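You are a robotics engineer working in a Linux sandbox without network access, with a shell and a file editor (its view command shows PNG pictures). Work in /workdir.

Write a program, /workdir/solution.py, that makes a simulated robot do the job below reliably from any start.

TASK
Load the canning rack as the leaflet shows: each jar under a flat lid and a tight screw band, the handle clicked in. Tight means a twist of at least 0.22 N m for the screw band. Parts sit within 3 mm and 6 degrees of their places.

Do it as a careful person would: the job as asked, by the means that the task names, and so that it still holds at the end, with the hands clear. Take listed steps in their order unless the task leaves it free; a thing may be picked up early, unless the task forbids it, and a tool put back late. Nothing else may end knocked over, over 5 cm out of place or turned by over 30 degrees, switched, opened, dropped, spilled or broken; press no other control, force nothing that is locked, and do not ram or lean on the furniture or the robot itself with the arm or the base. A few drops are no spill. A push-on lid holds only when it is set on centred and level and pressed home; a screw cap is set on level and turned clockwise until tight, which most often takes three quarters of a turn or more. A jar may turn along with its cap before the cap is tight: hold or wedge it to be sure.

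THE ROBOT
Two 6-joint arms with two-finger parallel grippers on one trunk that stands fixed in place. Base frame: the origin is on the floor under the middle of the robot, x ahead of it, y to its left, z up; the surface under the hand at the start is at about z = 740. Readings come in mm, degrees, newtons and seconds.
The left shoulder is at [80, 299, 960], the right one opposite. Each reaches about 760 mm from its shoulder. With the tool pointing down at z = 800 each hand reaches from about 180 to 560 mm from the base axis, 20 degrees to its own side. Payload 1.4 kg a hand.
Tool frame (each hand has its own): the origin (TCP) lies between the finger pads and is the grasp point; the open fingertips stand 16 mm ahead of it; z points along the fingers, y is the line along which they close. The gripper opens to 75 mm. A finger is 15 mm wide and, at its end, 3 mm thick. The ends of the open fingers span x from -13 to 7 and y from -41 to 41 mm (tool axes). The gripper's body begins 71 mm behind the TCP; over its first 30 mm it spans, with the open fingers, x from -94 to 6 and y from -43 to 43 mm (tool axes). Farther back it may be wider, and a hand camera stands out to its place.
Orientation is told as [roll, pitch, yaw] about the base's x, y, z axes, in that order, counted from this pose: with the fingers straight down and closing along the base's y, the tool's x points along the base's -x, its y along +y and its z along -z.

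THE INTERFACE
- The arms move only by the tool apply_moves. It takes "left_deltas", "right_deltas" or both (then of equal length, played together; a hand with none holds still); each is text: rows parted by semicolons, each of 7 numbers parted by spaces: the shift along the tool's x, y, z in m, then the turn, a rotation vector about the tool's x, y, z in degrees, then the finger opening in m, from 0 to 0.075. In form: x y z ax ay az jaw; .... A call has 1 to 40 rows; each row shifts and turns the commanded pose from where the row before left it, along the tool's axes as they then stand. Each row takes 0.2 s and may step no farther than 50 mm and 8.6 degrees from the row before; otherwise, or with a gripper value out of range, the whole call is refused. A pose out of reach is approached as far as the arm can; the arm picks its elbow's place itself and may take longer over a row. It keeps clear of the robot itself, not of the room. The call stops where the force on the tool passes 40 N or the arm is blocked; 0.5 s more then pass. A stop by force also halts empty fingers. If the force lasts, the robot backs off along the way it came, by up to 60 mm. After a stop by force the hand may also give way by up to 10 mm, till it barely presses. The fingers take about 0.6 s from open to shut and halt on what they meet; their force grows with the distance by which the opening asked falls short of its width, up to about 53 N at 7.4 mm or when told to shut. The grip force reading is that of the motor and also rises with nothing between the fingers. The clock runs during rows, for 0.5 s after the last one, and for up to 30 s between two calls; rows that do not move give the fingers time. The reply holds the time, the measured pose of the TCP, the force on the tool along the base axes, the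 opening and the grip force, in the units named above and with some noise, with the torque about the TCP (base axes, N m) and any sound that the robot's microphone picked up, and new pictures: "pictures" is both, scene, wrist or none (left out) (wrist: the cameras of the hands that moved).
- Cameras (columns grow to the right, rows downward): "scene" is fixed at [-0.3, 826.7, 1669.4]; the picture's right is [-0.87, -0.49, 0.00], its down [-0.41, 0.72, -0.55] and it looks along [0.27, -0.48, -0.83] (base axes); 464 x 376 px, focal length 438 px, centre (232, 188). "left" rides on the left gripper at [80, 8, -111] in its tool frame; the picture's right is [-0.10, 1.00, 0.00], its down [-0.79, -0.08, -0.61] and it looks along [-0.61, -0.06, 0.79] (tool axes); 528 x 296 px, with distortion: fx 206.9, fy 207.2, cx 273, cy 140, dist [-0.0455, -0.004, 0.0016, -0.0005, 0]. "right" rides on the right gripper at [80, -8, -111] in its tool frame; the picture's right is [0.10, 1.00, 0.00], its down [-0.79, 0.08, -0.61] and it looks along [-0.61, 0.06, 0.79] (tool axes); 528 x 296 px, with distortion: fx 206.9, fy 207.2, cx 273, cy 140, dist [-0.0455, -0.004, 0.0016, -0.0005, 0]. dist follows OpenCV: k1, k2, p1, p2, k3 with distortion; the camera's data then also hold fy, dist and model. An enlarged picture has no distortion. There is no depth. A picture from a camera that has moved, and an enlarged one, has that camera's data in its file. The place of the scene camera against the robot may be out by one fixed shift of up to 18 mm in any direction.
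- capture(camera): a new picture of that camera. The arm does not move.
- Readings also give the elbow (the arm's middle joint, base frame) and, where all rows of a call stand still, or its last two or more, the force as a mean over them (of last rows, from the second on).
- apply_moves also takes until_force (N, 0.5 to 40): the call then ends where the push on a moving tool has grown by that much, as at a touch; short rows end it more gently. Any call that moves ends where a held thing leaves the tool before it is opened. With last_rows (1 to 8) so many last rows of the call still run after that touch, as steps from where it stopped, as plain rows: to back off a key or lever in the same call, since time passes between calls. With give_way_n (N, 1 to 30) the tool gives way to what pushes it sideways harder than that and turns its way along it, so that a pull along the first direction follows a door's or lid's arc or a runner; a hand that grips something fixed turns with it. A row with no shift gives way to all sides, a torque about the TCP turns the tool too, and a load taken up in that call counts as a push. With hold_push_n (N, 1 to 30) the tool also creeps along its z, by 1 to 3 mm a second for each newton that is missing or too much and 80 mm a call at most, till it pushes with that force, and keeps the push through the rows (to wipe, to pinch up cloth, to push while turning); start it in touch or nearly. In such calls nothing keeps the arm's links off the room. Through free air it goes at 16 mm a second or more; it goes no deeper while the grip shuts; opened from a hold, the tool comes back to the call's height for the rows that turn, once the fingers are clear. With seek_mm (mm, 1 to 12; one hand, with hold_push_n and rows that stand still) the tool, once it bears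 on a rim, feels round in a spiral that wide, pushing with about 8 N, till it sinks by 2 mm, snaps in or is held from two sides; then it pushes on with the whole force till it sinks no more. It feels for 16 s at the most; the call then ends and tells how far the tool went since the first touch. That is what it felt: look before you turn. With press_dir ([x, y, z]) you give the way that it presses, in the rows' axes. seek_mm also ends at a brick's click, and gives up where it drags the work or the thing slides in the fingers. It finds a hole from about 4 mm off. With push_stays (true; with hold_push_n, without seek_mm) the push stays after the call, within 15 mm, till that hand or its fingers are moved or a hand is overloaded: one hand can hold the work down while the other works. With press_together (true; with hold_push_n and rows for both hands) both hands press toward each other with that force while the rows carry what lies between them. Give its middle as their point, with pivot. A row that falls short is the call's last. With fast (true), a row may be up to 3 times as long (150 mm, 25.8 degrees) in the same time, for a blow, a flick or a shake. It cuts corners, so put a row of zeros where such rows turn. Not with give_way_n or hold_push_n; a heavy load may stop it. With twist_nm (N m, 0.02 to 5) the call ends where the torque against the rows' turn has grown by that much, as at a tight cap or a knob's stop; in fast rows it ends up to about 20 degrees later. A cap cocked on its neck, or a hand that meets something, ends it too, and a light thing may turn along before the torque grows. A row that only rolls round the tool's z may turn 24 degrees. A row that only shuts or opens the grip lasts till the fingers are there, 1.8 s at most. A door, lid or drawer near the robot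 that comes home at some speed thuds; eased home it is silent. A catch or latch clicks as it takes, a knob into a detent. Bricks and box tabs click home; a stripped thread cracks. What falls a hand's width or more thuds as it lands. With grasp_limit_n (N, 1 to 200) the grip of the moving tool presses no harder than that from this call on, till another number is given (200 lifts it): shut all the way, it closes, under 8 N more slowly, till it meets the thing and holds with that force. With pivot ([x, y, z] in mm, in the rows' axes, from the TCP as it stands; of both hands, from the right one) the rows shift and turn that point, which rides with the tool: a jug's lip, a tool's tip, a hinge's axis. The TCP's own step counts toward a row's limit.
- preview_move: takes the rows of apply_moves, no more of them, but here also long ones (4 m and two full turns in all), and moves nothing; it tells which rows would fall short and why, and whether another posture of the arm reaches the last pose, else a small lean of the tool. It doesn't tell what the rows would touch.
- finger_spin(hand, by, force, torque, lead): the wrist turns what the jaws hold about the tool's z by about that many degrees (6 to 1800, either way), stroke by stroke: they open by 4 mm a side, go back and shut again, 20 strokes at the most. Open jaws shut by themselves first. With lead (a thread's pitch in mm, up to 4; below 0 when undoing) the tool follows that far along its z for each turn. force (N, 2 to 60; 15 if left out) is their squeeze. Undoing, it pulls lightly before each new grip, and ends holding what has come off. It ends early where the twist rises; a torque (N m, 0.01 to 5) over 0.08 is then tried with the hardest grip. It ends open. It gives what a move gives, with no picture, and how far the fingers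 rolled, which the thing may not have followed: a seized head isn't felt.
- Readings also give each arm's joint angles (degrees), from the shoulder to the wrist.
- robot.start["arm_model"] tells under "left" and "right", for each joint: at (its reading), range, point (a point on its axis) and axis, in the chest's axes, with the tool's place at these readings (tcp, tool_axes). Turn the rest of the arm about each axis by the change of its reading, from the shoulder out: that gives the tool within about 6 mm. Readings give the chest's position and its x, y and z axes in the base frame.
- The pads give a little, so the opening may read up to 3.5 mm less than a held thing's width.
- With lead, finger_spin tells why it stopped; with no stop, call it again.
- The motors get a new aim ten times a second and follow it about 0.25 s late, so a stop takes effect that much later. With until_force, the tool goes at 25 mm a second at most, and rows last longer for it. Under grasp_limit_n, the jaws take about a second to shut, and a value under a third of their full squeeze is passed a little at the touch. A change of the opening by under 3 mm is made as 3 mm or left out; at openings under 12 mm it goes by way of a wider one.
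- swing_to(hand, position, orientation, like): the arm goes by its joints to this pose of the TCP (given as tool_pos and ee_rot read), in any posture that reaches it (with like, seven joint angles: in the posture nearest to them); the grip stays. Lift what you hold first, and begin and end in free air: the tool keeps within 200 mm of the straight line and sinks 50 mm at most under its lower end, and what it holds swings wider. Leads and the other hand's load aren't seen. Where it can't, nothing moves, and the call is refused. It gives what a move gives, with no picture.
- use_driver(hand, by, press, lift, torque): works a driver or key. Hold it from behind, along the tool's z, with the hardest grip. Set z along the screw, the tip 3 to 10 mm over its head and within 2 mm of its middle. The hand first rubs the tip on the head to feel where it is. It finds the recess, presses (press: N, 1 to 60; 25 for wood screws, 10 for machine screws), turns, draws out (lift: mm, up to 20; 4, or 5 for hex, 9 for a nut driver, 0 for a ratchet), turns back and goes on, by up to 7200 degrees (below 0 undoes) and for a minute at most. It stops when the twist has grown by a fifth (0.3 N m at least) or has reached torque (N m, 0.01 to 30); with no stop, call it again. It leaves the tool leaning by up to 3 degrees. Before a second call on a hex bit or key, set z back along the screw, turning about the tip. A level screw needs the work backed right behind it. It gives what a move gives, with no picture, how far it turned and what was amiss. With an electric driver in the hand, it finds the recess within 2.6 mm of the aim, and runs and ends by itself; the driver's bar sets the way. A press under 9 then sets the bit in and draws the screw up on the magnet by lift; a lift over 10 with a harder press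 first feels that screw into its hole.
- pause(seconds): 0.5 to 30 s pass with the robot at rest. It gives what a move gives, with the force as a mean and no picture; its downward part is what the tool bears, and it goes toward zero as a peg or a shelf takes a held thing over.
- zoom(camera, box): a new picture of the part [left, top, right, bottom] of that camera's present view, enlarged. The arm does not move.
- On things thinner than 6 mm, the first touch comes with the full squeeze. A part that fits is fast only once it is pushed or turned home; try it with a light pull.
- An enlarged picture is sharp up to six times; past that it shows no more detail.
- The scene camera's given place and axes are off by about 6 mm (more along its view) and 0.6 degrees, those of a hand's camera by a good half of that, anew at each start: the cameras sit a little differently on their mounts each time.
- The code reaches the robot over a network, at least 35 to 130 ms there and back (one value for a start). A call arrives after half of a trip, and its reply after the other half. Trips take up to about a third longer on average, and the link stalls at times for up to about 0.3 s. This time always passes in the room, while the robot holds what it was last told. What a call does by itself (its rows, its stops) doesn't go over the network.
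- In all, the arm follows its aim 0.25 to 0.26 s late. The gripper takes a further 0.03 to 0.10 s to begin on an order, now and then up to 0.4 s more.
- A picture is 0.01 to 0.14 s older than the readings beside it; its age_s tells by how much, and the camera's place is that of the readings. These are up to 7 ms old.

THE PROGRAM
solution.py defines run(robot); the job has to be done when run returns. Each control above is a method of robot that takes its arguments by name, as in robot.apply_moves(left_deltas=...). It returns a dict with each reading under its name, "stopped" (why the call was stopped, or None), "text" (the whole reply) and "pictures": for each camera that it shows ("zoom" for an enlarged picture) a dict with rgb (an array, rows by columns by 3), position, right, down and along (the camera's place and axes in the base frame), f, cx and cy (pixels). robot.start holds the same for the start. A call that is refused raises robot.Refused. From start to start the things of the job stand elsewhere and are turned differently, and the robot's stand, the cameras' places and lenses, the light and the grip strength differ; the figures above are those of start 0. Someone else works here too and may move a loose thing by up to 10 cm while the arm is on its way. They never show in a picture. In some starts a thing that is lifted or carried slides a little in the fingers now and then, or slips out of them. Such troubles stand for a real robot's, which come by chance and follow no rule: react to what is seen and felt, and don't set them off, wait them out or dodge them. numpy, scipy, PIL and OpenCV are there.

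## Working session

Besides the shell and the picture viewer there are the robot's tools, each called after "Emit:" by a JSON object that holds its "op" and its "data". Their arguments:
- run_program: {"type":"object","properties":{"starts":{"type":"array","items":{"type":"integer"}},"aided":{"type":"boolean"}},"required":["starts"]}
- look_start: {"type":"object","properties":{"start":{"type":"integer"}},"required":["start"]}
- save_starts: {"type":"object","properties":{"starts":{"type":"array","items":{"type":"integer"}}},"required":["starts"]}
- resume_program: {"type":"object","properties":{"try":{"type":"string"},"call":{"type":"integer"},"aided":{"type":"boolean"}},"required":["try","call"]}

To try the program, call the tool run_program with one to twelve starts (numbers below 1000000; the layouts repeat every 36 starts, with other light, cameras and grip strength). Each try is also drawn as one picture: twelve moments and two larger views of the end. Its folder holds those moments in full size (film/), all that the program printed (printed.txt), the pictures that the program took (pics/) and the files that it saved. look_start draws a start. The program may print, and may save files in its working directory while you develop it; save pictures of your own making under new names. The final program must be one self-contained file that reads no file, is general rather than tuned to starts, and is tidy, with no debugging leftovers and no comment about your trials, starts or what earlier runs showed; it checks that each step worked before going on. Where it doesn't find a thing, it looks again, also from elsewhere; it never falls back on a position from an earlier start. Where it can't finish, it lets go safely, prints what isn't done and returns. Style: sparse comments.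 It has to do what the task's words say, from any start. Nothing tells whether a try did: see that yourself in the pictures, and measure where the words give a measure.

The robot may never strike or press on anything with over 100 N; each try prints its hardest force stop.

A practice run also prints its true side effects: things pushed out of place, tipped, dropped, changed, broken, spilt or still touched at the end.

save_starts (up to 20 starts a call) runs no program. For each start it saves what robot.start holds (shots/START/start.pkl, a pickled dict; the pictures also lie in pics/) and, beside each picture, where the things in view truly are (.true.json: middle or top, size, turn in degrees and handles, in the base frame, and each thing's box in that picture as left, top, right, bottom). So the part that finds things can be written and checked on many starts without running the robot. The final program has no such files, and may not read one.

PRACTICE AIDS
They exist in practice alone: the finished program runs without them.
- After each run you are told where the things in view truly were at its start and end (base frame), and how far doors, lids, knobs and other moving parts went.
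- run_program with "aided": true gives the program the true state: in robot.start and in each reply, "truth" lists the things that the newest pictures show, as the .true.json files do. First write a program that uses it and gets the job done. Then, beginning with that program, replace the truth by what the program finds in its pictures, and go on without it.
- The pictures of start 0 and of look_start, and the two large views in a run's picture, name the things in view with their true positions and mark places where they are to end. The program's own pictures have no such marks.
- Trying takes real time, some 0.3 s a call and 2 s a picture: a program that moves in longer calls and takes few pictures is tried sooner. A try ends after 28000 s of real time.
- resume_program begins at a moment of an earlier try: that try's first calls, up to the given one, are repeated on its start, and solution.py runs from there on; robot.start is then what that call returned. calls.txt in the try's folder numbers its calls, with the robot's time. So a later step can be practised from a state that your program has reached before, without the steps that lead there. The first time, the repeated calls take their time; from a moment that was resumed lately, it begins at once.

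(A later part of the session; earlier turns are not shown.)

```bash
cd /workdir/dev; ls; wc -l m_*.py; cat mk.sh; cat m_geo.py
```

```text
D16.pkl
M16.pkl
M17.pkl
S18.pkl
a1.py
a2.py
a3.py
a4.py
a5.py
a6.py
a7.py
a8.py
a9.py
b1.py
b10.py
b2.py
b3.py
b4.py
b5.py
b6.py
b7.py
b8.py
b9.py
c1.py
c2.py
c3.py
c4.py
c5.py
c6.py
c7.py
c8.py
c9.py
cal.pkl
cal0.py
cam0.py
cmd.py
cmdat.py
d1.py
d2.py
d3.py
d4.py
data.py
e1.py
e10.py
e11.py
e2.py
e3.py
e4.py
e5.py
e6.py
e7.py
e8.py
e9.py
exp1.py
exp10.py
exp11.py
exp2.py
exp3.py
exp4.py
exp5.py
exp6.py
exp7.py
exp8.py
exp9.py
f1.py
f2.py
f3.py
f4.py
g1.py
g2.py
g3.py
g4.py
kin.py
kin0.py
kn.py
kn2.py
logwrap.py
m_arm.py
m_cal.py
m_core.py
m_dev.py
m_geo.py
m_job.py
m_vis.py
m_work.py
mk.sh
mock.py
old
pl.py
pnp0.py
rel.py
rows.pkl
rs.py
sheet.png
sheet.py
so.py
so2.py
sq.py
t1.py
t2.py
t3.py
t4.py
tools.py
   300 m_arm.py
    38 m_cal.py
   416 m_core.py
    64 m_dev.py
   136 m_geo.py
   259 m_job.py
   425 m_vis.py
   717 m_work.py
  2355 total
#!/bin/bash
cd /workdir/dev; cat m_geo.py m_vis.py m_arm.py m_job.py m_work.py m_dev.py "$@" > /workdir/solution.py; python3 -m pyflakes ../solution.py 2>/dev/null || python3 -m py_compile ../solution.py
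import copy
import itertools
from dataclasses import dataclass, field

import cv2
import numpy as np
from scipy import ndimage
from scipy.optimize import least_squares
from scipy.spatial.transform import Rotation

TABLE, BOARD = 740.0, 750.0
PLATE = TABLE + 7.0
SIDE = {"left": 1, "right": -1}
DOWN = np.diag([-1.0, 1.0, -1.0])
UP = np.array([0.0, 0.0, 1.0])
Q_LOW = np.array([-148.0, -88, 2, -88, 2, -118])
Q_HIGH = np.array([173.0, 118, 175, 88, 178, 118])


# ---------------------------------------------------------------- geometry

def rx(deg):
    c, s = np.cos(np.radians(deg)), np.sin(np.radians(deg))
    return np.array([[1, 0, 0], [0, c, -s], [0, s, c]])


def ry(deg):
    c, s = np.cos(np.radians(deg)), np.sin(np.radians(deg))
    return np.array([[c, 0, s], [0, 1, 0], [-s, 0, c]])


def rz(deg):
    c, s = np.cos(np.radians(deg)), np.sin(np.radians(deg))
    return np.array([[c, -s, 0], [s, c, 0], [0, 0, 1]])


def rot(vector):
    return cv2.Rodrigues(np.radians(np.asarray(vector, float)))[0]


def rotvec(matrix):
    return Rotation.from_matrix(matrix).as_rotvec(degrees=True)


def polar(radius, deg, z=0.0):
    return np.array([radius * np.cos(np.radians(deg)), radius * np.sin(np.radians(deg)), z])


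def bearing(v):
    return float(np.degrees(np.arctan2(v[1], v[0])))


def wrap(deg, period=360.0):
    return (deg + period / 2) % period - period / 2


def flat(v):
    return np.hypot(np.asarray(v)[..., 0], np.asarray(v)[..., 1])


def lean_of(axis):
    return float(np.degrees(np.arccos(np.clip(axis[2], -1, 1))))


def levelling(axis):
    """The least turn that sets an axis upright."""
    return rot(np.cross(axis, UP) * lean_of(axis) / (flat(axis) + 1e-9))


def circle(radius, z=0.0, step=30.0):
    a = np.radians(np.arange(0, 360, step))
    return np.c_[radius * np.cos(a), radius * np.sin(a), np.full(len(a), z)]


def at_height(p, z):
    return np.array([p[0], p[1], z], float)


def tool(yaw, tilt):
    """Tool axes with a level closing line, the fingers leaning forward by tilt."""
    return rz(yaw) @ ry(-tilt) @ DOWN


def chain(side, q):
    """Joint origins, joint axes, link mass centres and the tool pose."""
    r1 = rz(-side * q[0])
    r2 = r1 @ ry(q[1])
    r3 = r2 @ ry(q[2] - 90)
    r4 = r3 @ ry(q[3] - 90)
    r5 = r4 @ rx(side * (q[4] - 90))
    r6 = r5 @ rz(side * q[5]) @ DOWN
    base = np.array([60.0, 300.0 * side, 960.0])
    shoulder = base + 20 * r1[:, 0]
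    elbow = shoulder + 264 * r2[:, 2]
    wrist = elbow + r3 @ [245, 0, 60]
    hand = wrist - 74 * r4[:, 2]
    origins = np.array([base, shoulder, elbow, wrist, hand, hand])
    axes = np.array([-side * UP, r1[:, 1], r1[:, 1], r1[:, 1], side * r4[:, 0], side * r5[:, 2]])
    centres = np.array([base, shoulder + 130 * r2[:, 2], elbow + r3 @ [120, 0, 55],
                        wrist - 55 * r4[:, 2], hand, hand + r6 @ [15, 0, 80]])
    return origins, axes, centres, hand + r6 @ [44, 0, 166.33], r6


def forward(side, q):
    return chain(side, q)[3:]


def inverse(side, p, axes):
    w = p - axes @ [44, 0, 166.33] - [60, 300 * side, 960]
    turn = bearing(w)
    m = rz(-turn) @ axes @ DOWN
    pitch = np.arctan2(m[0, 2], m[2, 2])
    u, v = flat(w) - 20 + 74 * np.sin(pitch), w[2] + 74 * np.cos(pitch)
    upper, fore = 264.0, np.hypot(245, 60)
    bend = np.arccos(np.clip((u * u + v * v - upper ** 2 - fore ** 2) / (2 * upper * fore), -1, 1))
    q2 = np.arctan2(u, v) - np.arctan2(fore * np.sin(bend), upper + fore * np.cos(bend))
    q3 = bend + np.arctan2(60, 245)
    return np.degrees([-side * np.radians(turn), q2, q3, pitch - q2 - q3 + np.pi,
                       np.pi / 2 - side * np.arcsin(np.clip(m[1, 2], -1, 1)),
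                       side * np.arctan2(m[1, 0], m[1, 1])])


def wrench_torques(side, q, force, moment=(0, 0, 0)):
    """Joint torques (N m) that balance a push and a twist exerted by the tool."""
    origins, axes, _, p, _ = chain(side, q)
    return (np.cross(axes, p - origins) @ force) / 1000 + axes @ moment


def weight_torques(side, q):
    origins, axes, centres, _, _ = chain(side, q)
    mass = np.array([0, 1.47, 0.98, 0.47, 0.4, 0.6])
    moments = np.cumsum((mass[:, None] * centres)[::-1], 0)[::-1]
    lever = moments - np.cumsum(mass[::-1])[::-1, None] * origins
    return (axes[:, 0] * lever[:, 1] - axes[:, 1] * lever[:, 0]) * 9.81e-3
```

```bash
cd /workdir/dev; cat m_vis.py
```

```text
# ---------------------------------------------------------------- cameras

def tones(rgb):
    """Brightness, redness and yellowness, in which edges count alike in shade and in glare."""
    r, g, b = np.moveaxis(np.log(np.asarray(rgb, np.float32) + 12), -1, 0)
    return np.stack([(r + g + b) / 3, 1.4 * (r - g), 1.4 * (g - b)], -1)


class View:
    """A picture with its lens and its place in the room."""

    def __init__(self, picture, p, axes):
        self.rgb, self.blurred = picture["rgb"], {}
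        self.p, self.axes = p, axes
        self.focal = np.array([picture["f"], picture.get("fy", picture["f"])])
        self.dist = np.array(picture.get("dist", np.zeros(5)), float)
        self.centre = np.array([picture["cx"], picture["cy"]]) - (0.95 if self.dist.any() else 0.5)
        self.open = np.zeros(self.rgb.shape[:2], np.uint8)
        self.open[2:-2, 2:-2] = 1

    def placed(self, p, axes):
        other = copy.copy(self)
        other.p, other.axes = p, axes
        return other

    def project(self, points):
        c = (np.asarray(points, float) - self.p) @ self.axes
        depth = np.maximum(c[..., 2], 1e-3)
        x, y = np.clip(c[..., 0] / depth, -1.9, 1.9), np.clip(c[..., 1] / depth, -1.1, 1.1)
        k1, k2, p1, p2, k3 = self.dist
        r2 = x * x + y * y
        gain = 1 + r2 * (k1 + r2 * (k2 + r2 * k3))
        return np.stack([x * gain + 2 * p1 * x * y + p2 * (r2 + 2 * x * x),
                         y * gain + p1 * (r2 + 2 * y * y) + 2 * p2 * x * y], -1) * self.focal + self.centre

    def scale(self, point):
        return self.focal[0] / np.linalg.norm(point - self.p)

    def onto(self, point, z):
        """Where the line of sight through a point meets a level."""
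        return self.p + (point - self.p) * (z - self.p[2]) / (point[2] - self.p[2])

    def without(self, *solids):
        """The same view, blind where these convex clouds of points stand."""
        other = copy.copy(self)
        other.open = self.open.copy()
        for points in solids:
            cv2.fillConvexPoly(other.open, cv2.convexHull(np.rint(self.project(points)).astype(np.int32)), 0)
        return other

    def free(self, pixels):
        h, w = self.open.shape
        at = np.rint(pixels).astype(int)
        return self.open[at[..., 1].clip(0, h - 1), at[..., 0].clip(0, w - 1)] > 0

    def sample(self, pixels, blur=0.0):
        if blur not in self.blurred:
            image = self.rgb.astype(np.float32)
            self.blurred[blur] = cv2.GaussianBlur(image, (0, 0), blur) if blur else image
        uv = np.asarray(pixels, np.float32)
        return cv2.remap(self.blurred[blur], uv[..., 0], uv[..., 1], cv2.INTER_LINEAR, borderMode=cv2.BORDER_REPLICATE)

    def footprint(self, z):
        """Middle and half width of what the picture shows well on a level."""
        grid = at_height(self.p, z) + lattice(20, 420, 420, 0)
        grid = grid[self.free(self.project(grid)) & (flat(grid - self.p) < 1.5 * (self.p[2] - z))]
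        low, high = (grid.min(0), grid.max(0)) if len(grid) else (at_height(self.p, z),) * 2
        return (low + high) / 2, int((high - low).max() / 2 + 20)

    def from_above(self, centre, half, step=1.0, axes=np.eye(3)):
        """The picture as seen square on to a plane through centre, and where it is valid."""
        g = np.arange(-half, half + step / 2, step)
        grid = centre + g[:, None, None] * axes[:, 0] + g[None, :, None] * axes[:, 1]
        pixels = self.project(grid)
        blur = round(0.3 * step * self.scale(centre), 1)
        return self.sample(pixels, blur if blur > 0.4 else 0.0), self.free(pixels), grid


def peaks(score, size, least):
    i, j = np.nonzero((score == ndimage.maximum_filter(score, size)) & (score > least))
    order = np.argsort(-score[i, j])
    return i[order], j[order]


# ---------------------------------------------------------------- outlines

def normals_of(view, points, tangents):
    pixels = view.project(points)
    along = view.project(points + 0.01 * tangents) - pixels
    return pixels, along[..., ::-1] * [1, -1] / (np.linalg.norm(along, axis=-1, keepdims=True) + 1e-12)


def find_edges(view, pixels, normals, reach, weights):
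    """Offsets along the normals to the best edges nearby, and how clear they are."""
    offsets = np.arange(-reach - 1, reach + 1.1, 0.5)
    grid = pixels[:, None] + offsets[None, :, None] * normals[:, None]
    along = normals[:, ::-1] * [-1, 1]
    colour = sum(view.sample(grid + s * along[:, None], 0.7) for s in (-2, -1, 0, 1, 2)) / 5
    t = tones(colour) * weights
    steps = np.linalg.norm(t[:, 4:] - t[:, :-4], axis=-1) * view.free(grid[:, 2:-2])
    offsets, rows = offsets[2:-2], np.arange(len(pixels))
    k = np.clip((steps * np.exp(-0.5 * (offsets / reach) ** 2)).argmax(1), 2, len(offsets) - 3)
    # the edge lies where the colour itself is half way, not its logarithm
    window = colour[rows[:, None], k[:, None] + np.arange(-2, 7)]
    change = window[:, -1] - window[:, 0]
    share = ((window - window[:, :1]) * change[:, None]).sum(-1) / ((change ** 2).sum(-1)[:, None] + 1e-6)
    shift = np.clip(0.5 * (4.5 - share.clip(0, 1).sum(1)), -1, 1)
    return offsets[k] + shift, np.clip(steps[rows, k] / 0.2 - 0.25, 0, 1)


def fit_edges(view, edges, centre, axes, spread, weights):
    """Place and axes of a thing whose edges lie within 3 mm of the guess, and the share of them that is seen."""
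    prior, scale, x = np.array(spread, float), view.scale(centre), np.zeros(5)

    def turned(v):
        return axes @ rot([v[3], v[4], 0])

    for reach in (3.0 * scale, 2.0 * scale, 1.2 * scale, 3, 2.5):
        def outline(v):
            return centre + v[:3] + edges[0] @ turned(v).T

        pixels, normals = normals_of(view, outline(x), edges[1] @ turned(x).T)
        slopes = np.array([((view.project(outline(x + 0.1 * e)) - pixels) * normals).sum(1) / 0.1 for e in np.eye(5)]).T
        found, clear = find_edges(view, pixels, normals, max(reach, 2.5), weights)
        step, noise = np.zeros(5), 0.6 + 0.3 * scale
        for width in np.geomspace(max(reach, 2), max(reach / 4, 0.6), 6):
            weight = clear / (1 + ((found - slopes @ step) / width) ** 2) ** 2 / noise ** 2
            step = np.linalg.solve(slopes.T * weight @ slopes + np.diag(prior ** -2),
                                   slopes.T @ (weight * found) - x / prior ** 2)
        x = x + step
    hits = (np.abs(found - slopes @ step) < 0.7 + 0.1 * scale) & (clear > 0.2)
    return centre + x[:3], turned(x), hits.sum() / max(view.free(pixels).sum(), 0.7 * len(hits))


def along_line(corners, count):
    t = (np.arange(count)[:, None] + 0.5) / count
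    points = np.concatenate([a + t * (b - a) for a, b in zip(corners, corners[1:])])
    return points, np.repeat(np.diff(corners, axis=0), count, 0)


def silhouette(view, profile, centre, axes):
    """Evenly spread points and tangents round a convex turned shape, in its own axes."""
    cloud = np.concatenate([circle(r, z, 10) for r, z in profile])
    pixels = view.project(centre + cloud @ axes.T).astype(np.float32)
    hull = cv2.convexHull(pixels, returnPoints=False).ravel()
    hull = np.r_[hull, hull[0]]
    run = np.r_[0, np.cumsum(np.linalg.norm(np.diff(pixels[hull], axis=0), axis=1))]
    points = np.array([np.interp(np.arange(72) / 72 * run[-1], run, c) for c in cloud[hull].T]).T
    return points, np.roll(points, -1, 0) - np.roll(points, 1, 0)


def contrast(view, edges, centres, axes, weights, most, gap=0.6):
    """For each of many places: how much more of a tone lies inside the outline than outside."""
    pixels, normals = normals_of(view, centres[:, None] + edges[0] @ axes.T, edges[1] @ axes.T)
    gap = 1 + gap * view.scale(centres.mean(0))
    step = (tones(view.sample(pixels - gap * normals, 1.0)) - tones(view.sample(pixels + gap * normals, 1.0))) @ weights
    seen = view.free(pixels)
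    return (step.clip(-most / 2, most) * seen).sum(1) / np.maximum(seen.sum(1), 0.8 * seen.shape[1]) / most


def lattice(step, *halves):
    return np.array(list(itertools.product(*(np.arange(-h, h + 0.01, step) for h in halves))))


# ---------------------------------------------------------------- jars, lids, bands and the handle

# Circles about the middle of a thing's top: radius, height, and how far a point may face the camera to show
OUTLINE = {
    "jar": [(20.8, -7.5, -1, 0.3), (20.9, 0.0, 0.6, 1)],
    "lid": [(24.35, 0.0, -1, 0.2), (24.35, -2.4, 0.2, 1)],
    "band": [(19.85, 0.0, -1, 1), (26.8, -0.3, -1, 0.1)],
}
RINGS = {"jar": (-6.0, [20.5]), "lid": (-1.0, [24.5]), "band": (0.0, [20.0, 27.0])}
TONE_WEIGHTS = {"jar": (0.5, 1.0, 0.3), "lid": (0.6, 1.0, 1.0), "band": (1.0, 1.0, 1.0)}
KNOB = [(10.7, 0.0), (12.5, -0.7), (13.2, -2.5), (13.2, -32.0), (12.5, -33.8), (10.7, -34.5)]
KNOB_TOP = 911.0
JELLY_TONE = (0.0, 0.6, -0.8)
JELLY = [(19.4, 30.0), (24.0, 19.0), (24.0, -27.0), (21.0, -31.0)]


def ring_kernel(radius):
    i, j = np.mgrid[-31:32, -31:32].astype(np.float32)
    weight = np.exp(-0.5 * ((np.hypot(i, j) - radius) / 0.8) ** 2)
    angle = 2 * np.arctan2(j, i)
    return np.array([weight * np.cos(angle), weight * np.sin(angle), weight]) / weight.sum()


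def ring_map(view, kind, centre, half, axes=np.eye(3)):
    """For each place round centre: how well the edges there run in this kind's circles."""
    height, radii = RINGS[kind]
    top, valid, grid = view.from_above(centre + height * axes[:, 2], half + 30, 1.0, axes)
    t = cv2.GaussianBlur(tones(top) * np.float32(TONE_WEIGHTS[kind]), (0, 0), 0.8)
    gi, gj = (cv2.Sobel(t, -1, *d) / 8 for d in ((0, 1), (1, 0)))
    power = (gi * gi + gj * gj).sum(-1) + 0.025 ** 2
    valid = ndimage.binary_erosion(valid, iterations=2).astype(np.float32)
    fields = [valid * (gi * gi - gj * gj).sum(-1) / power, valid * 2 * (gi * gj).sum(-1) / power, valid]
    kernel = sum(ring_kernel(r) for r in radii) / len(radii)
    a, b, seen = (cv2.filter2D(f, -1, k.astype(np.float32))[30:-30, 30:-30] for f, k in zip(fields, kernel))
    return (a + b) / np.maximum(seen, 0.7), grid[30:-30, 30:-30] - height * axes[:, 2]


def fit_round(view, kind, centre, depth, lean, axes=np.eye(3)):
    ring = circle(1.0, 0, 3)
    facing = ring @ polar(1, bearing((view.p - centre) @ axes))
    parts = [(ring[(facing >= low) & (facing <= high)], r, z) for r, z, low, high in OUTLINE[kind]]
    edges = np.concatenate([u * r + z * UP for u, r, z in parts]), np.concatenate([np.cross(UP, u) for u, _, _ in parts])
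    return fit_edges(view, edges, centre, axes, [20, 20, depth, lean, lean], TONE_WEIGHTS[kind])


def ring_tones(view, centre, axes, *radii, rank=50):
    pixels = view.project(centre + np.concatenate([circle(r, 0, 12) for r in radii]) @ axes.T)
    seen = view.free(pixels)
    return np.percentile(tones(view.sample(pixels[None], 0.7))[0][seen if seen.any() else ~seen], rank, 0)


def measure(view, kind, guess, within=12, depth=6.0, axes=np.eye(3)):
    """The best fit of a jar's, lid's or band's top near the guess: middle, axes and the share of edges seen."""
    best = guess, axes, 0.0
    leans = [np.zeros(3)] + [polar(16, a) for a in range(0, 360, 60)] * (kind != "jar")
    for lean in leans:
        plane = rot(lean) @ axes
        score, grid = ring_map(view, kind, guess, within, plane)
        for start in grid[peaks(score, 5, max(0.7 * score.max(), 0.2))][:2]:
            fit = fit_round(view, kind, start, depth, 0.01 if kind == "jar" else 8.0, plane)
            best = max(best, fit, key=lambda f: f[2])
        if best[2] > 0.8:
            break
    return best


def coloured_like(view, kind, centre, axes, on_jar=False):
    centre = centre + RINGS[kind][0] * axes[:, 2]
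    inner, rim, outer = (ring_tones(view, centre, axes, *radii) for radii in ((5, 10, 15), (22.5, 24), (33, 37)))
    if kind == "jar":
        glaring = inner[0] > outer[0] - 0.2 and inner[1] > 0.08
        red = ring_tones(view, centre, axes, 10, 16, rank=85)[1] > 0.8
        return inner[1] > 0.9 or ((glaring or red) and inner[2] < 0.25 + 0.2 * inner[1])
    if kind == "lid":
        glaring = inner[0] > 5.2 and rim[2] > 0.28 and inner[1] < 0.45
        return glaring or (min(inner[2], rim[2]) > 0.66 and inner[1] < 0.62 * inner[2])
    if on_jar:
        return abs(rim[1]) < 0.28 and rim[2] < min(0.45, inner[2] - 0.15)
    return abs(rim[1]) < 0.28 and rim[2] < 0.38 and inner[2] < 0.75 and inner[0] < 5.3


def find_round(view, kind, z, allowed):
    """Merit and place of all that looks like this kind on a level."""
    score, grid = ring_map(view, kind, *view.footprint(z))
    found = []
    for i, j in list(zip(*peaks(score, 25, 0.3)))[:30]:
        if allowed(grid[i, j]) and coloured_like(view, kind, grid[i, j], np.eye(3)):
            centre, axes, share = measure(view, kind, grid[i, j], 3)
            if share > 0.6 and share * score[i, j] > 0.27 and coloured_like(view, kind, centre, axes):
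                found.append((share * score[i, j], view.onto(centre, z)))
    return found


def blobs(view, z, weights, radius, least):
    """Places on a level where a tone stands out from what lies round it."""
    top, valid, grid = view.from_above(*view.footprint(z), 2.0)
    field, valid = tones(top) @ np.float32(weights), valid.astype(np.float32)
    near, far = (cv2.GaussianBlur(field * valid, (0, 0), s) / (cv2.GaussianBlur(valid, (0, 0), s) + 1e-3)
                 for s in (radius / 4, radius))
    return grid[peaks((near - far) * valid, radius, least)][:5]


def measure_knob(view, guess, within=12, depth=4.0):
    edges = silhouette(view, KNOB, guess, np.eye(3))
    centres = guess + lattice(2.0, within, within, 0)
    merit = contrast(view, edges, centres, np.eye(3), [-1, 0, 0], 0.5)
    centre = centres[merit.argmax()]
    edges = silhouette(view, KNOB, centre, np.eye(3))
    centre, _, share = fit_edges(view, edges, centre, np.eye(3), [20, 20, depth, 0.01, 0.01], (1, 0.5, 0.5))
    inside = ring_tones(view, centre - 16 * UP, np.eye(3), 3, 7)
    return share * merit.max() * (np.abs(inside[1:]).max() < 0.25), centre


def find_knob(view, allowed):
    fits = [measure_knob(view, at_height(spot, KNOB_TOP), 16) for spot in blobs(view, KNOB_TOP - 16, (-1, 0, 0), 14, 0.2)
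            if allowed(spot)]
    return [(merit, view.onto(top, KNOB_TOP)) for merit, top in fits if merit > 0.4]


def measure_rod(view, tip, axis):
    """The middle of the rod's end, at the given height along it, and the share of its edges that is seen."""
    axes = levelling(axis).T
    edges = silhouette(view, [(4.0, 0.0), (4.0, 120.0)], tip, axes)
    edges = tuple(e[edges[0][:, 2] < 70] for e in edges)
    around = circle(1.0, 0, 10)
    around = around[around @ polar(1, bearing((view.p - tip) @ axes)) > 0.2]
    edges = np.r_[edges[0], 4 * around], np.r_[edges[1], np.cross(UP, around)]
    fits = [fit_edges(view, edges, tip + shift, axes, [4, 4, 0.01, 1, 1], (1, 0.5, 0.5)) for shift in lattice(4, 8, 8, 0)]
    return max(fits, key=lambda fit: fit[2] - flat(fit[0] - tip) / 100)[::2]


def measure_socket(view, guess, within=10):
    around = circle(1.0, 0, 10)
    edges = 4.5 * around, np.cross(around, UP)
    centres = guess + lattice(0.5, within, within, 0)
    merit = contrast(view, edges, centres, np.eye(3), [-1, 0, 0], 0.4)
    centre, _, share = fit_edges(view, edges, centres[merit.argmax()], np.eye(3), [1, 1, 0.01, 0.01, 0.01], (1, 0, 0))
    return centre if merit.max() > 0.8 and share > 0.45 else None


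def lying_axes(heading):
    return rz(heading) @ ry(90)


def measure_lying(view, guess, within=12):
    """Merit, middle and the mouth's heading of a jar on its side."""
    fits = []
    for heading in range(0, 360, 12):
        axes = lying_axes(heading)
        edges, centres = silhouette(view, JELLY, guess, axes), guess + lattice(3.0, within, within, 0)
        merit = contrast(view, edges, centres, axes, JELLY_TONE, 0.25, 2.5)
        fits.append((merit.max(), centres[merit.argmax()], heading))
    first = max(fits, key=lambda f: f[0])
    other = max((f for f in fits if abs(wrap(f[2] - first[2])) > 140), key=lambda f: f[0])
    fits = []
    for _, centre, rough in (first, other):
        for heading in rough + np.arange(-9, 10, 3.0):
            axes = lying_axes(heading)
            edges, centres = silhouette(view, JELLY, centre, axes), centre + lattice(1.0, 3, 3, 0)
            merit = contrast(view, edges, centres, axes, JELLY_TONE, 0.25, 1.2)
            fits.append((merit.max(), centres[merit.argmax()], heading))
    return max(fits, key=lambda f: f[0])


def find_lying(view, allowed):
    fits = [measure_lying(view, spot) for spot in blobs(view, BOARD + 23, JELLY_TONE, 28, 0.1) if allowed(spot)]
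    return [fit for fit in fits if fit[0] > 0.4]


# ---------------------------------------------------------------- the rack

RING_RADIUS = 85.0
HOLES = np.array([polar(r, 30 + 60 * k) for r in (40, 106) for k in range(6)]
                 + [polar(RING_RADIUS, 60 * k) + polar(12, 60 * k + 120 * j) for k in range(6) for j in range(3)])


def rack_holes(rack):
    return HOLES @ rz(rack[2]).T + at_height(rack, PLATE)


def dark_spots(view, centre, half):
    top, valid, grid = view.from_above(at_height(centre, PLATE), half)
    smooth = cv2.GaussianBlur(np.log(top.mean(-1) + 25), (0, 0), 2.8)
    xx, yy, xy = (cv2.Sobel(smooth, -1, i, j) / 4 for i, j in ((2, 0), (0, 2), (1, 1)))
    e = ((xx + yy) / 2 - np.hypot((xx - yy) / 2, xy)) * 2.8 ** 2
    i, j = peaks(e, 7, 0.1)
    keep = ndimage.binary_erosion(valid, iterations=5)[i, j]
    i, j = i[keep], j[keep]
    di = (e[i - 1, j] - e[i + 1, j]) / (2 * (e[i - 1, j] - 2 * e[i, j] + e[i + 1, j]) - 1e-9)
    dj = (e[i, j - 1] - e[i, j + 1]) / (2 * (e[i, j - 1] - 2 * e[i, j] + e[i, j + 1]) - 1e-9)
    return grid[i, j] + np.c_[di, dj, 0 * di]


def vote_for_rack(spots, yaws, scales):
    best = (0.0, None, None)
    for yaw in yaws:
        for scale in scales:
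            pattern = scale * HOLES @ rz(yaw).T
            votes = (spots[:, None, :2] - pattern[None, :, :2]).reshape(-1, 2)
            low = votes.min(0)
            cells = np.rint((votes - low) / 2).astype(int)
            tally = np.zeros(cells.max(0) + 1, np.float32)
            np.add.at(tally, tuple(cells.T), 1)
            tally = cv2.GaussianBlur(tally, (7, 7), 1.3, borderType=cv2.BORDER_CONSTANT)
            peak = np.unravel_index(tally.argmax(), tally.shape)
            if tally[peak] > best[0]:
                centre = low + 2 * np.array(peak)
                best = (tally[peak], np.r_[centre, yaw], pattern + at_height(centre, PLATE))
    return best[1:]


def match_rack(view, centre, half, yaws):
    """Rough rack pose, hole numbers and hole pixels in a view whose own pose may be degrees off."""
    spots = dark_spots(view, centre, half)
    if len(spots) < 8:
        return None
    rack, expected = vote_for_rack(spots, yaws, (0.9, 0.95, 1.0, 1.05, 1.1))
    holes, fitted, x = rack_holes(rack), view, np.zeros(6)
    for tolerance in (6, 5, 3, 2):
        gaps = np.linalg.norm(spots[:, None] - expected[None], axis=-1)
        ids = np.nonzero(gaps.min(0) < tolerance)[0]
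        if len(ids) < 8:
            return None
        pixels = fitted.project(spots[gaps.argmin(0)[ids]])

        def misfit(v):
            seen = view.placed(view.p + v[:3], rot(v[3:]) @ view.axes).project(holes[ids])
            return np.r_[(seen - pixels).ravel() / 0.3, v / [25, 25, 25, 5, 5, 5]]

        x = least_squares(misfit, x, loss="soft_l1").x
        fitted = view.placed(view.p + x[:3], rot(x[3:]) @ view.axes)
        spots, expected = dark_spots(fitted, rack, 130), holes
        if len(spots) < 8:
            return None
    return (rack, ids, pixels) if len(ids) >= 13 else None


def track_rack(view, rack, within, turn):
    """The rack's pose near the given one, the plate's height, and how many holes tell so."""
    spots = dark_spots(view, rack, 125 + within)
    best = (0.0, None, None)
    for yaw in np.arange(-turn, turn + 0.1, 1.5):
        offsets = spots[:, None] - rack_holes(rack + [0, 0, yaw])[None]
        near = np.argwhere(flat(offsets) < within)
        shifts = offsets[tuple(near.T)]
        agree = np.exp(-(flat(shifts[:, None] - shifts[None]) / 2.5) ** 2)
        if len(near) and agree.sum(1).max() > best[0]:
            k = agree.sum(1).argmax()
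            best = agree[k].sum(), near[agree[k] > 0.25], np.r_[shifts[k, :2], yaw, 0]
    if best[0] < 2:
        return rack, PLATE, 0
    pixels, scale = view.project(spots[best[1][:, 0]]), view.scale(at_height(rack, PLATE))

    def misfit(x):
        seen = view.project(rack_holes(rack + x[:3])[best[1][:, 1]] + x[3] * UP)
        return np.r_[(seen - pixels).ravel() / scale / 0.4, x[2] / turn, x[3] / 3]

    fit = least_squares(misfit, best[2], loss="cauchy")
    return rack + fit.x[:3], PLATE + fit.x[3], int((flat(fit.fun[:-2].reshape(-1, 2)) < 3).sum())
```

```bash
cd /workdir/dev; cat m_arm.py
```

```text
# ---------------------------------------------------------------- the arms

class Failed(Exception):
    """A step did not work."""


FINGER_EDGE = np.array([[-26.7, 37.5, -11], [-6.4, 37.5, 15], [5, 37.5, 15.5], [6, 40, 15], [6, 42.7, 0], [6, 44.8, -12]])
# Outer points of a finger, y counted from its pad; and of the gripper's body and wrist
FINGER = np.array([[6, 3, 15.5], [-6, 3, 15.5], [6, 5, 0], [-18, 4, 0], [6, 9, -16], [-33, 6, -18],
                   [6, 16, -36], [-50, 10, -38], [6, 22, -58], [-25, 22, -58], [-70, 14, -60]])
BODY = np.array([[x, y, -71] for x in (6, -27, -60, -94) for y in (-45, -15, 15, 45)]
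                + [[x, y, -130] for x in (-9, -79) for y in (-35, 35)])


class Arm:
    """One arm: a model of where it truly is, and moves that allow for its soft, sticky joints."""

    STIFFNESS = np.radians([80.0, 80, 80, 10, 10, 10])
    # degrees by which a joint trails its command: unloaded, and per N m as it sinks and as it lifts
    FRICTION = np.array([[0.3, 0.25, 0.3, 0.6, 0.5, 0.45], [0, 0.075, 0.09, 0.3, 0.3, 0], [0, 0.135, 0.15, 0.35, 0.3, 0]])
    BREAKAWAY = np.array([0.15, 0.4, 0.3, 0.05, 0.22, 0.2])
    PLAY = np.array([0.25, 0.8, 0.8, 0.07, 0.05, 0.05])
    # joint offsets, flex, play, shift of the tool, turn of the camera, shift and lean of the whole
    PRIOR = np.r_[np.zeros(6), -0.04, -0.05, -0.05, -0.58, -0.66, -0.2, -0.125, 0, 0, 0, -0.02, -0.05, np.zeros(11)]
    SPREAD = np.r_[1, 1.5, 1.5, 3, 3, 3, 0.01, 0.04, 0.04, 0.2, 0.2, 0.01, 0.035, 0.01, 0.01, 0.02, 0.02, 0.03,
                   1, 1, 1, 0.35, 0.35, 0.35, 20, 20, 20, 0.5, 0.7]

    def __init__(self, robot, hand):
        self.robot, self.hand, self.side = robot, hand, SIDE[hand]
        self.base = np.array([60.0, 300.0 * self.side, 960.0])
        self.model = self.PRIOR.copy()
        self.load, self.held, self.snapped = 0.0, np.zeros((0, 3)), False
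        self.take(robot.start)
        self.command, self.jaw = self.read, min(self.width, 75.0)
        picture = robot.start["pictures"][hand]
        self.mount = self.read[1].T @ (np.array(picture["position"]) - self.read[0])
        self.mount_axes = self.read[1].T @ np.array([picture[k] for k in ("right", "down", "along")]).T
        self.lens = View(picture, self.mount, self.mount_axes)

    def take(self, reply):
        self.reply = reply
        angles = Rotation.from_euler("xyz", reply[self.hand + "_ee_rot"], degrees=True)
        self.read = np.array(reply[self.hand + "_tool_pos"], float), angles.as_matrix() @ DOWN
        self.q, self.width = inverse(self.side, *self.read), reply[self.hand + "_grip_width"]
        self.snapped |= any(sound in reply.get("text", "") for sound in ("snap", "click"))

    def lead(self):
        return inverse(self.side, *self.command) - self.q

    def state(self):
        """The joints' readings and the motors' torques."""
        return self.q, weight_torques(self.side, self.q) + self.STIFFNESS * self.lead()

    def slack(self, torques, model):
        """By how much the joints truly stand off their readings."""
        return model[:6] + model[6:12] * torques + model[12:18] * np.tanh(torques / self.PLAY)

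    def pose(self, state=None, model=None):
        q, torques = state or self.state()
        m = self.model if model is None else model
        p, axes = forward(self.side, q + self.slack(torques, m))
        lean = rx(m[27]) @ ry(m[28])
        return self.base + m[24:27] + lean @ (p + axes @ m[18:21] - self.base), lean @ axes

    def point(self, offset):
        p, axes = self.pose()
        return p + axes @ offset

    def camera(self, state=None, model=None):
        m = self.model if model is None else model
        p, axes = self.pose(state, m)
        # the mount is known against the fingertips, so the camera's own turn goes about them
        turn, tips = rot(m[21:24]), np.array([0, 0, 12.0])
        return p + axes @ (tips + turn @ (self.mount - tips)), axes @ turn @ self.mount_axes

    def joints(self, p, axes):
        """The true joint angles that give the tool this pose."""
        m = self.model
        lean = (rx(m[27]) @ ry(m[28])).T
        return inverse(self.side, self.base + lean @ (p - axes @ m[18:21] - self.base - m[24:27]), lean @ axes)

    def reaches(self, p, axes, margin=3.0):
        """Whether the joints allow a pose, and the hand keeps clear of the robot there."""
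        q = self.joints(p, axes) - self.model[:6]
        within = (q > Q_LOW + margin).all() and (q < Q_HIGH - margin).all() and q[2] > 24 + margin + abs(self.model[2])
        nearest = 172 + margin + np.clip(185 * axes[:, 2] @ polar(1, self.heading(p)), -25, 100)
        return bool(within and self.distance(p) > nearest and (p[0] > 215 + margin or self.side * p[1] > 380))

    def heading(self, p):
        return bearing(p - self.base)

    def distance(self, p):
        return float(flat(p[:2] - self.base[:2]))

    def drawn_in(self, p, axes, limit=1000.0):
        """The position, moved toward or away from the arm's base till it is in reach."""
        radius, heading = min(self.distance(p), limit), self.heading(p)
        radii = sorted(radius + np.arange(-300, 150, 5.0), key=lambda r: abs(r - radius))
        places = (at_height(self.base, p[2]) + polar(r, heading) for r in radii if r > 100)
        return next((place for place in places if self.reaches(place, axes)), p)

    def shape(self, opening):
        """Points on the fingers, and on the body and camera, in the tool's axes."""
        finger = FINGER + [0, opening / 2, 0]
        camera = self.mount + np.array(list(itertools.product((-21, 0, 21), (-21, 21), (-25, 0)))) @ self.mount_axes.T
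        return np.r_[finger, finger * [1, -1, 1]], np.r_[BODY, camera]

    def picture(self, box=None):
        if box is None:
            return self.robot.capture(camera=self.hand)["pictures"][self.hand]
        return self.robot.zoom(camera=self.hand, box=[int(v) for v in box])["pictures"]["zoom"]

    def look(self, *clouds):
        """A view without the hand's own parts; enlarged round some points if there are any."""
        box = None
        if clouds:
            pixels = self.lens.placed(*self.camera()).project(np.concatenate(clouds))
            size = np.array(self.lens.rgb.shape[1::-1])
            low, high = np.clip(pixels.min(0), 0, size - 30), np.clip(pixels.max(0), 30, size)
            box = [*low, *np.maximum(high, low + 30)]
        return self.blinded(View(self.picture(box), *self.camera()))

    def blinded(self, view):
        p, axes = self.pose()
        pad = np.array([[6, -1, 17], [-8, -1, 17], [-72, -1, -62], [6, -1, -20]])
        finger = np.r_[pad, FINGER + [0.5, 1.5, 0.5]] + [0, self.width / 2, 0]
        parts = [finger[finger[:, 2] > -17], finger[finger[:, 2] < -15]]
        parts += [part * [1, -1, 1] for part in parts] + [np.r_[BODY, [[6, 66, -55], [6, -66, -55]]]]
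        return view.without(*(p + part @ axes.T for part in parts))

    def find_fingers(self):
        """Measures where the camera sits against the open fingers."""
        view = View(self.picture([175, 85, 375, 175]), self.mount, self.mount_axes)
        points, tangents = along_line(FINGER_EDGE, 6)
        edges = np.r_[points, points * [1, -1, 1]], np.r_[tangents, tangents * [-1, 1, -1]]
        shifts = lattice(1.2, 12, 12, 12)
        shift = shifts[contrast(view, edges, shifts, np.eye(3), [-1, 0, 0], 0.6).argmax()]
        shift, _, share = fit_edges(view, edges, shift, np.eye(3), [5, 5, 5, 0.01, 0.01], (1, 0, 0))
        if share > 0.7:
            self.mount = self.mount - shift
        return share > 0.7

    def sighting(self, view, rack, ids, pixels):
        """Holes seen, weighted so that no view counts for more than the arm's model can be trusted."""
        holes = rack_holes(rack)[ids]
        nudged = [view.placed(view.p + v[:3], rot(v[3:]) @ view.axes).project(holes) - view.project(holes)
                  for v in np.diag([0.4, 0.4, 0.4, 0.08, 0.08, 0.08])]
        slopes = np.reshape(nudged, (6, -1))
        noise = 0.25 + 0.15 * view.scale(holes.mean(0))
        weights = np.linalg.inv(np.linalg.cholesky(slopes.T @ slopes + noise ** 2 * np.eye(2 * len(ids))))
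        return view, self.state(), ids, pixels, weights

    def calibrate(self, sightings, rack, rack_known):
        """Fits the model, and the rack's pose unless it is known, to holes seen from several postures."""
        q = inverse(self.side, self.base + [330, 0, -100], DOWN)
        nominal = q, weight_torques(self.side, q)

        def misfit(x):
            model = self.PRIOR + x[:-3] * self.SPREAD
            holes = rack_holes(rack + x[-3:])
            out = [weights @ (view.placed(*self.camera(state, model)).project(holes[ids]) - pixels).ravel()
                   for view, state, ids, pixels, weights in sightings]
            anchor = x[-3:] / 0.3 if rack_known else (self.pose(nominal, model)[0] - forward(self.side, q)[0]) / 6
            return np.r_[np.concatenate(out), x[:-3], anchor]

        fit = least_squares(misfit, np.r_[(self.model - self.PRIOR) / self.SPREAD, 0, 0, 0], method="lm")
        self.model = self.PRIOR + fit.x[:-3] * self.SPREAD
        return rack + fit.x[-3:], np.sqrt(np.mean(fit.fun ** 2))

    def send(self, aims, wait=3):
        """Plays joint aims as rows of tool steps, then stands still for some rows."""
        p, axes = self.command
        rows = []
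        for aim in aims:
            goal, goal_axes = forward(self.side, np.clip(aim, Q_LOW + 0.3, Q_HIGH - 0.3))
            turn = rotvec(axes.T @ goal_axes)
            n = int(max(np.linalg.norm(goal - p) / 49, np.linalg.norm(turn) / 8.5)) + 1
            shift = (goal - p) / n
            for _ in range(n):
                p = p + shift
                rows.append((np.r_[axes.T @ shift / 1000, turn / n], p, axes @ rot(turn / n)))
                axes = rows[-1][2]
        rows += [(np.zeros(6), p, axes)] * wait
        for k in range(0, len(rows), 40):
            part = rows[k:k + 40]
            text = ";".join(" ".join(f"{v:.6f}" for v in (*r[0], self.jaw / 1000)) for r in part)
            reply = self.robot.apply_moves(**{self.hand + "_deltas": text}, pictures="none")
            self.take(reply)
            self.command = part[-1][1:]
            if reply["stopped"] or "out of reach" in reply["text"]:
                self.resync()
                if reply["stopped"] or k + 40 < len(rows):
                    raise Failed(f"the {self.hand} arm stopped: {reply['stopped'] or 'out of reach'}")

    def resync(self):
        """After a move that was cut short the commanded pose is unknown, so it is set outright."""
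        self.command = p, axes = forward(self.side, self.q + self.sag(self.q))
        angles = Rotation.from_matrix(axes @ DOWN).as_euler("xyz", degrees=True)
        try:
            self.take(self.robot.swing_to(hand=self.hand, position=p.tolist(), orientation=angles.tolist(),
                                          like=self.reply[self.hand + "_joint angles"]))
        except self.robot.Refused:
            pass

    def sag(self, q, force=(0, 0, 0), moment=(0, 0, 0)):
        return wrench_torques(self.side, q, self.load * UP + force, moment) / self.STIFFNESS

    def drag(self, q, way):
        weight = weight_torques(self.side, q)
        return way * (self.FRICTION[0] + np.abs(weight) * np.where(way * weight > 0, self.FRICTION[2], self.FRICTION[1]))

    def follow(self, poses, wait=3, force=(0, 0, 0), moment=(0, 0, 0)):
        """Goes through true poses while pushing and twisting as told."""
        last = self.q + self.slack(self.state()[1], self.model)
        way, aims = np.clip((self.lead() - self.sag(self.q)) / self.drag(self.q, 1), -1, 1), []
        for p, axes in poses:
            true = self.joints(p, axes)
            q = true - self.model[:6]
            way = np.clip(way + (true - last) / 0.15, -1, 1)
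            lead = self.drag(q, way) + self.sag(q, force, moment)
            aims.append(true - self.slack(weight_torques(self.side, q) + self.STIFFNESS * lead, self.model) + lead)
            last = true
        self.send(aims, wait)

    def line(self, start, end, step=30.0, turn=7.0):
        """Poses from start to end, on a way that curves round the arm's base."""
        ends = []
        for p, axes in (start, end):
            angles = Rotation.from_matrix(rz(-self.heading(p)) @ axes @ DOWN).as_euler("ZYX", degrees=True)
            ends.append(np.r_[self.distance(p), self.heading(p), p[2], angles])
        change = ends[1] - ends[0]
        n = int(max(np.linalg.norm(end[0] - start[0]) / step, np.linalg.norm(change[3:] + [change[1], 0, 0]) / turn)) + 1
        return [(at_height(self.base, z) + polar(r, heading), rz(heading + yaw) @ ry(pitch) @ rx(roll) @ DOWN)
                for r, heading, z, yaw, pitch, roll in np.linspace(*ends, n + 1)[1:]]

    def move(self, p, axes=None, step=30.0, wait=3, force=(0, 0, 0)):
        here = self.pose()
        self.follow(self.line(here, (p, here[1] if axes is None else axes), step), wait, force)

    def rise(self, height, step=15.0, wait=0):
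        p, axes = self.pose()
        self.move(self.drawn_in(p + height * UP, axes), step=step, wait=wait)

    def slopes(self, offset):
        """How far a point that rides with the tool goes for a degree of each joint."""
        origins, axes = chain(self.side, self.q)[:2]
        return np.radians(np.cross(axes, self.read[0] + self.read[1] @ offset - origins)).T

    def trim(self, target, offset, within, level, tries=5):
        """Nudges a riding point to the target with short pulses, which beat the joints' sticking."""
        extra = np.zeros(6)
        for count in range(tries + 1):
            slopes, step, error = self.slopes(offset), np.zeros(6), target - self.point(offset)
            step[[1, 3, 4]] = np.clip(np.linalg.solve(slopes[:, [1, 3, 4]], error), -2.5, 2.5)
            sizes = np.abs(step) * np.linalg.norm(slopes, axis=0)
            if flat(sizes[3:5]) < within and sizes[1] < level or count == tries:
                return count < tries
            step[sizes < [0, level, 0, 0.55 * within, 0.55 * within, 0]] = 0
            way, start, sag = np.sign(step), self.q, self.sag(self.q)
            pulse = self.drag(start, way) + way * (self.BREAKAWAY + extra) + step / [1, 1, 1, 0.72, 0.65, 1]
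            self.send([start + sag + pulse] * 2 + [start + sag + 0.8 * step], 0)
            extra = np.clip(extra + 0.6 * way * (step - self.q + start), -0.4, 0.8)

    def settle(self, target, offset, axes, within=1.0, level=2.5, step=12.0):
        """Takes a point that rides with the tool to the target, as closely as asked."""
        for _ in range(2):
            self.move(target - axes @ offset, axes, step, 2)
            if np.linalg.norm(target - self.point(offset)) < 8:
                break
        return self.trim(target, offset, within, level)

    def arc(self, offset):
        """The way of a riding point, for each millimetre of height, when the shoulder alone turns."""
        slope = self.slopes(offset)[:, 1]
        return slope / slope[2]

    def lower(self, offset, z, press):
        """Sinks by the shoulder alone, so that the other joints stay stuck where they were trimmed."""
        step = np.zeros(6)
        step[1] = max(self.point(offset)[2] - z, 1.0) / -self.slopes(offset)[2, 1]
        start = self.q + self.drag(self.q, np.sign(step))
        self.send([start + t * step + self.sag(self.q, -t * press * UP) for t in (0.4, 0.7, 1.0)], 1)

    def land(self, target, offset, axes, height, within, press):
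        """Sets a riding point down on the target from some height; gives how far off it has come to rest."""
        self.move(target + height * UP - axes @ offset, axes, 15.0, 2)
        self.trim(target + height * self.arc(offset), offset, within, 0.45 * height, 6)
        self.lower(offset, target[2] - 1, press)
        return self.point(offset) - target

    def wiggle(self, swing, press):
        """Stirs with the wrist while pressing down."""
        start = self.q + self.sag(self.q, -press * UP) + [0, 1, 0, 0, 0, 0]
        self.send([start + swing * np.array([0, 0, 0, a, b, 0]) for a, b in ((1, 0), (0, 1), (-1, 0), (0, -1), (0, 0))], 0)

    def grip(self, opening):
        self.jaw = opening
        self.send([], 1)
```

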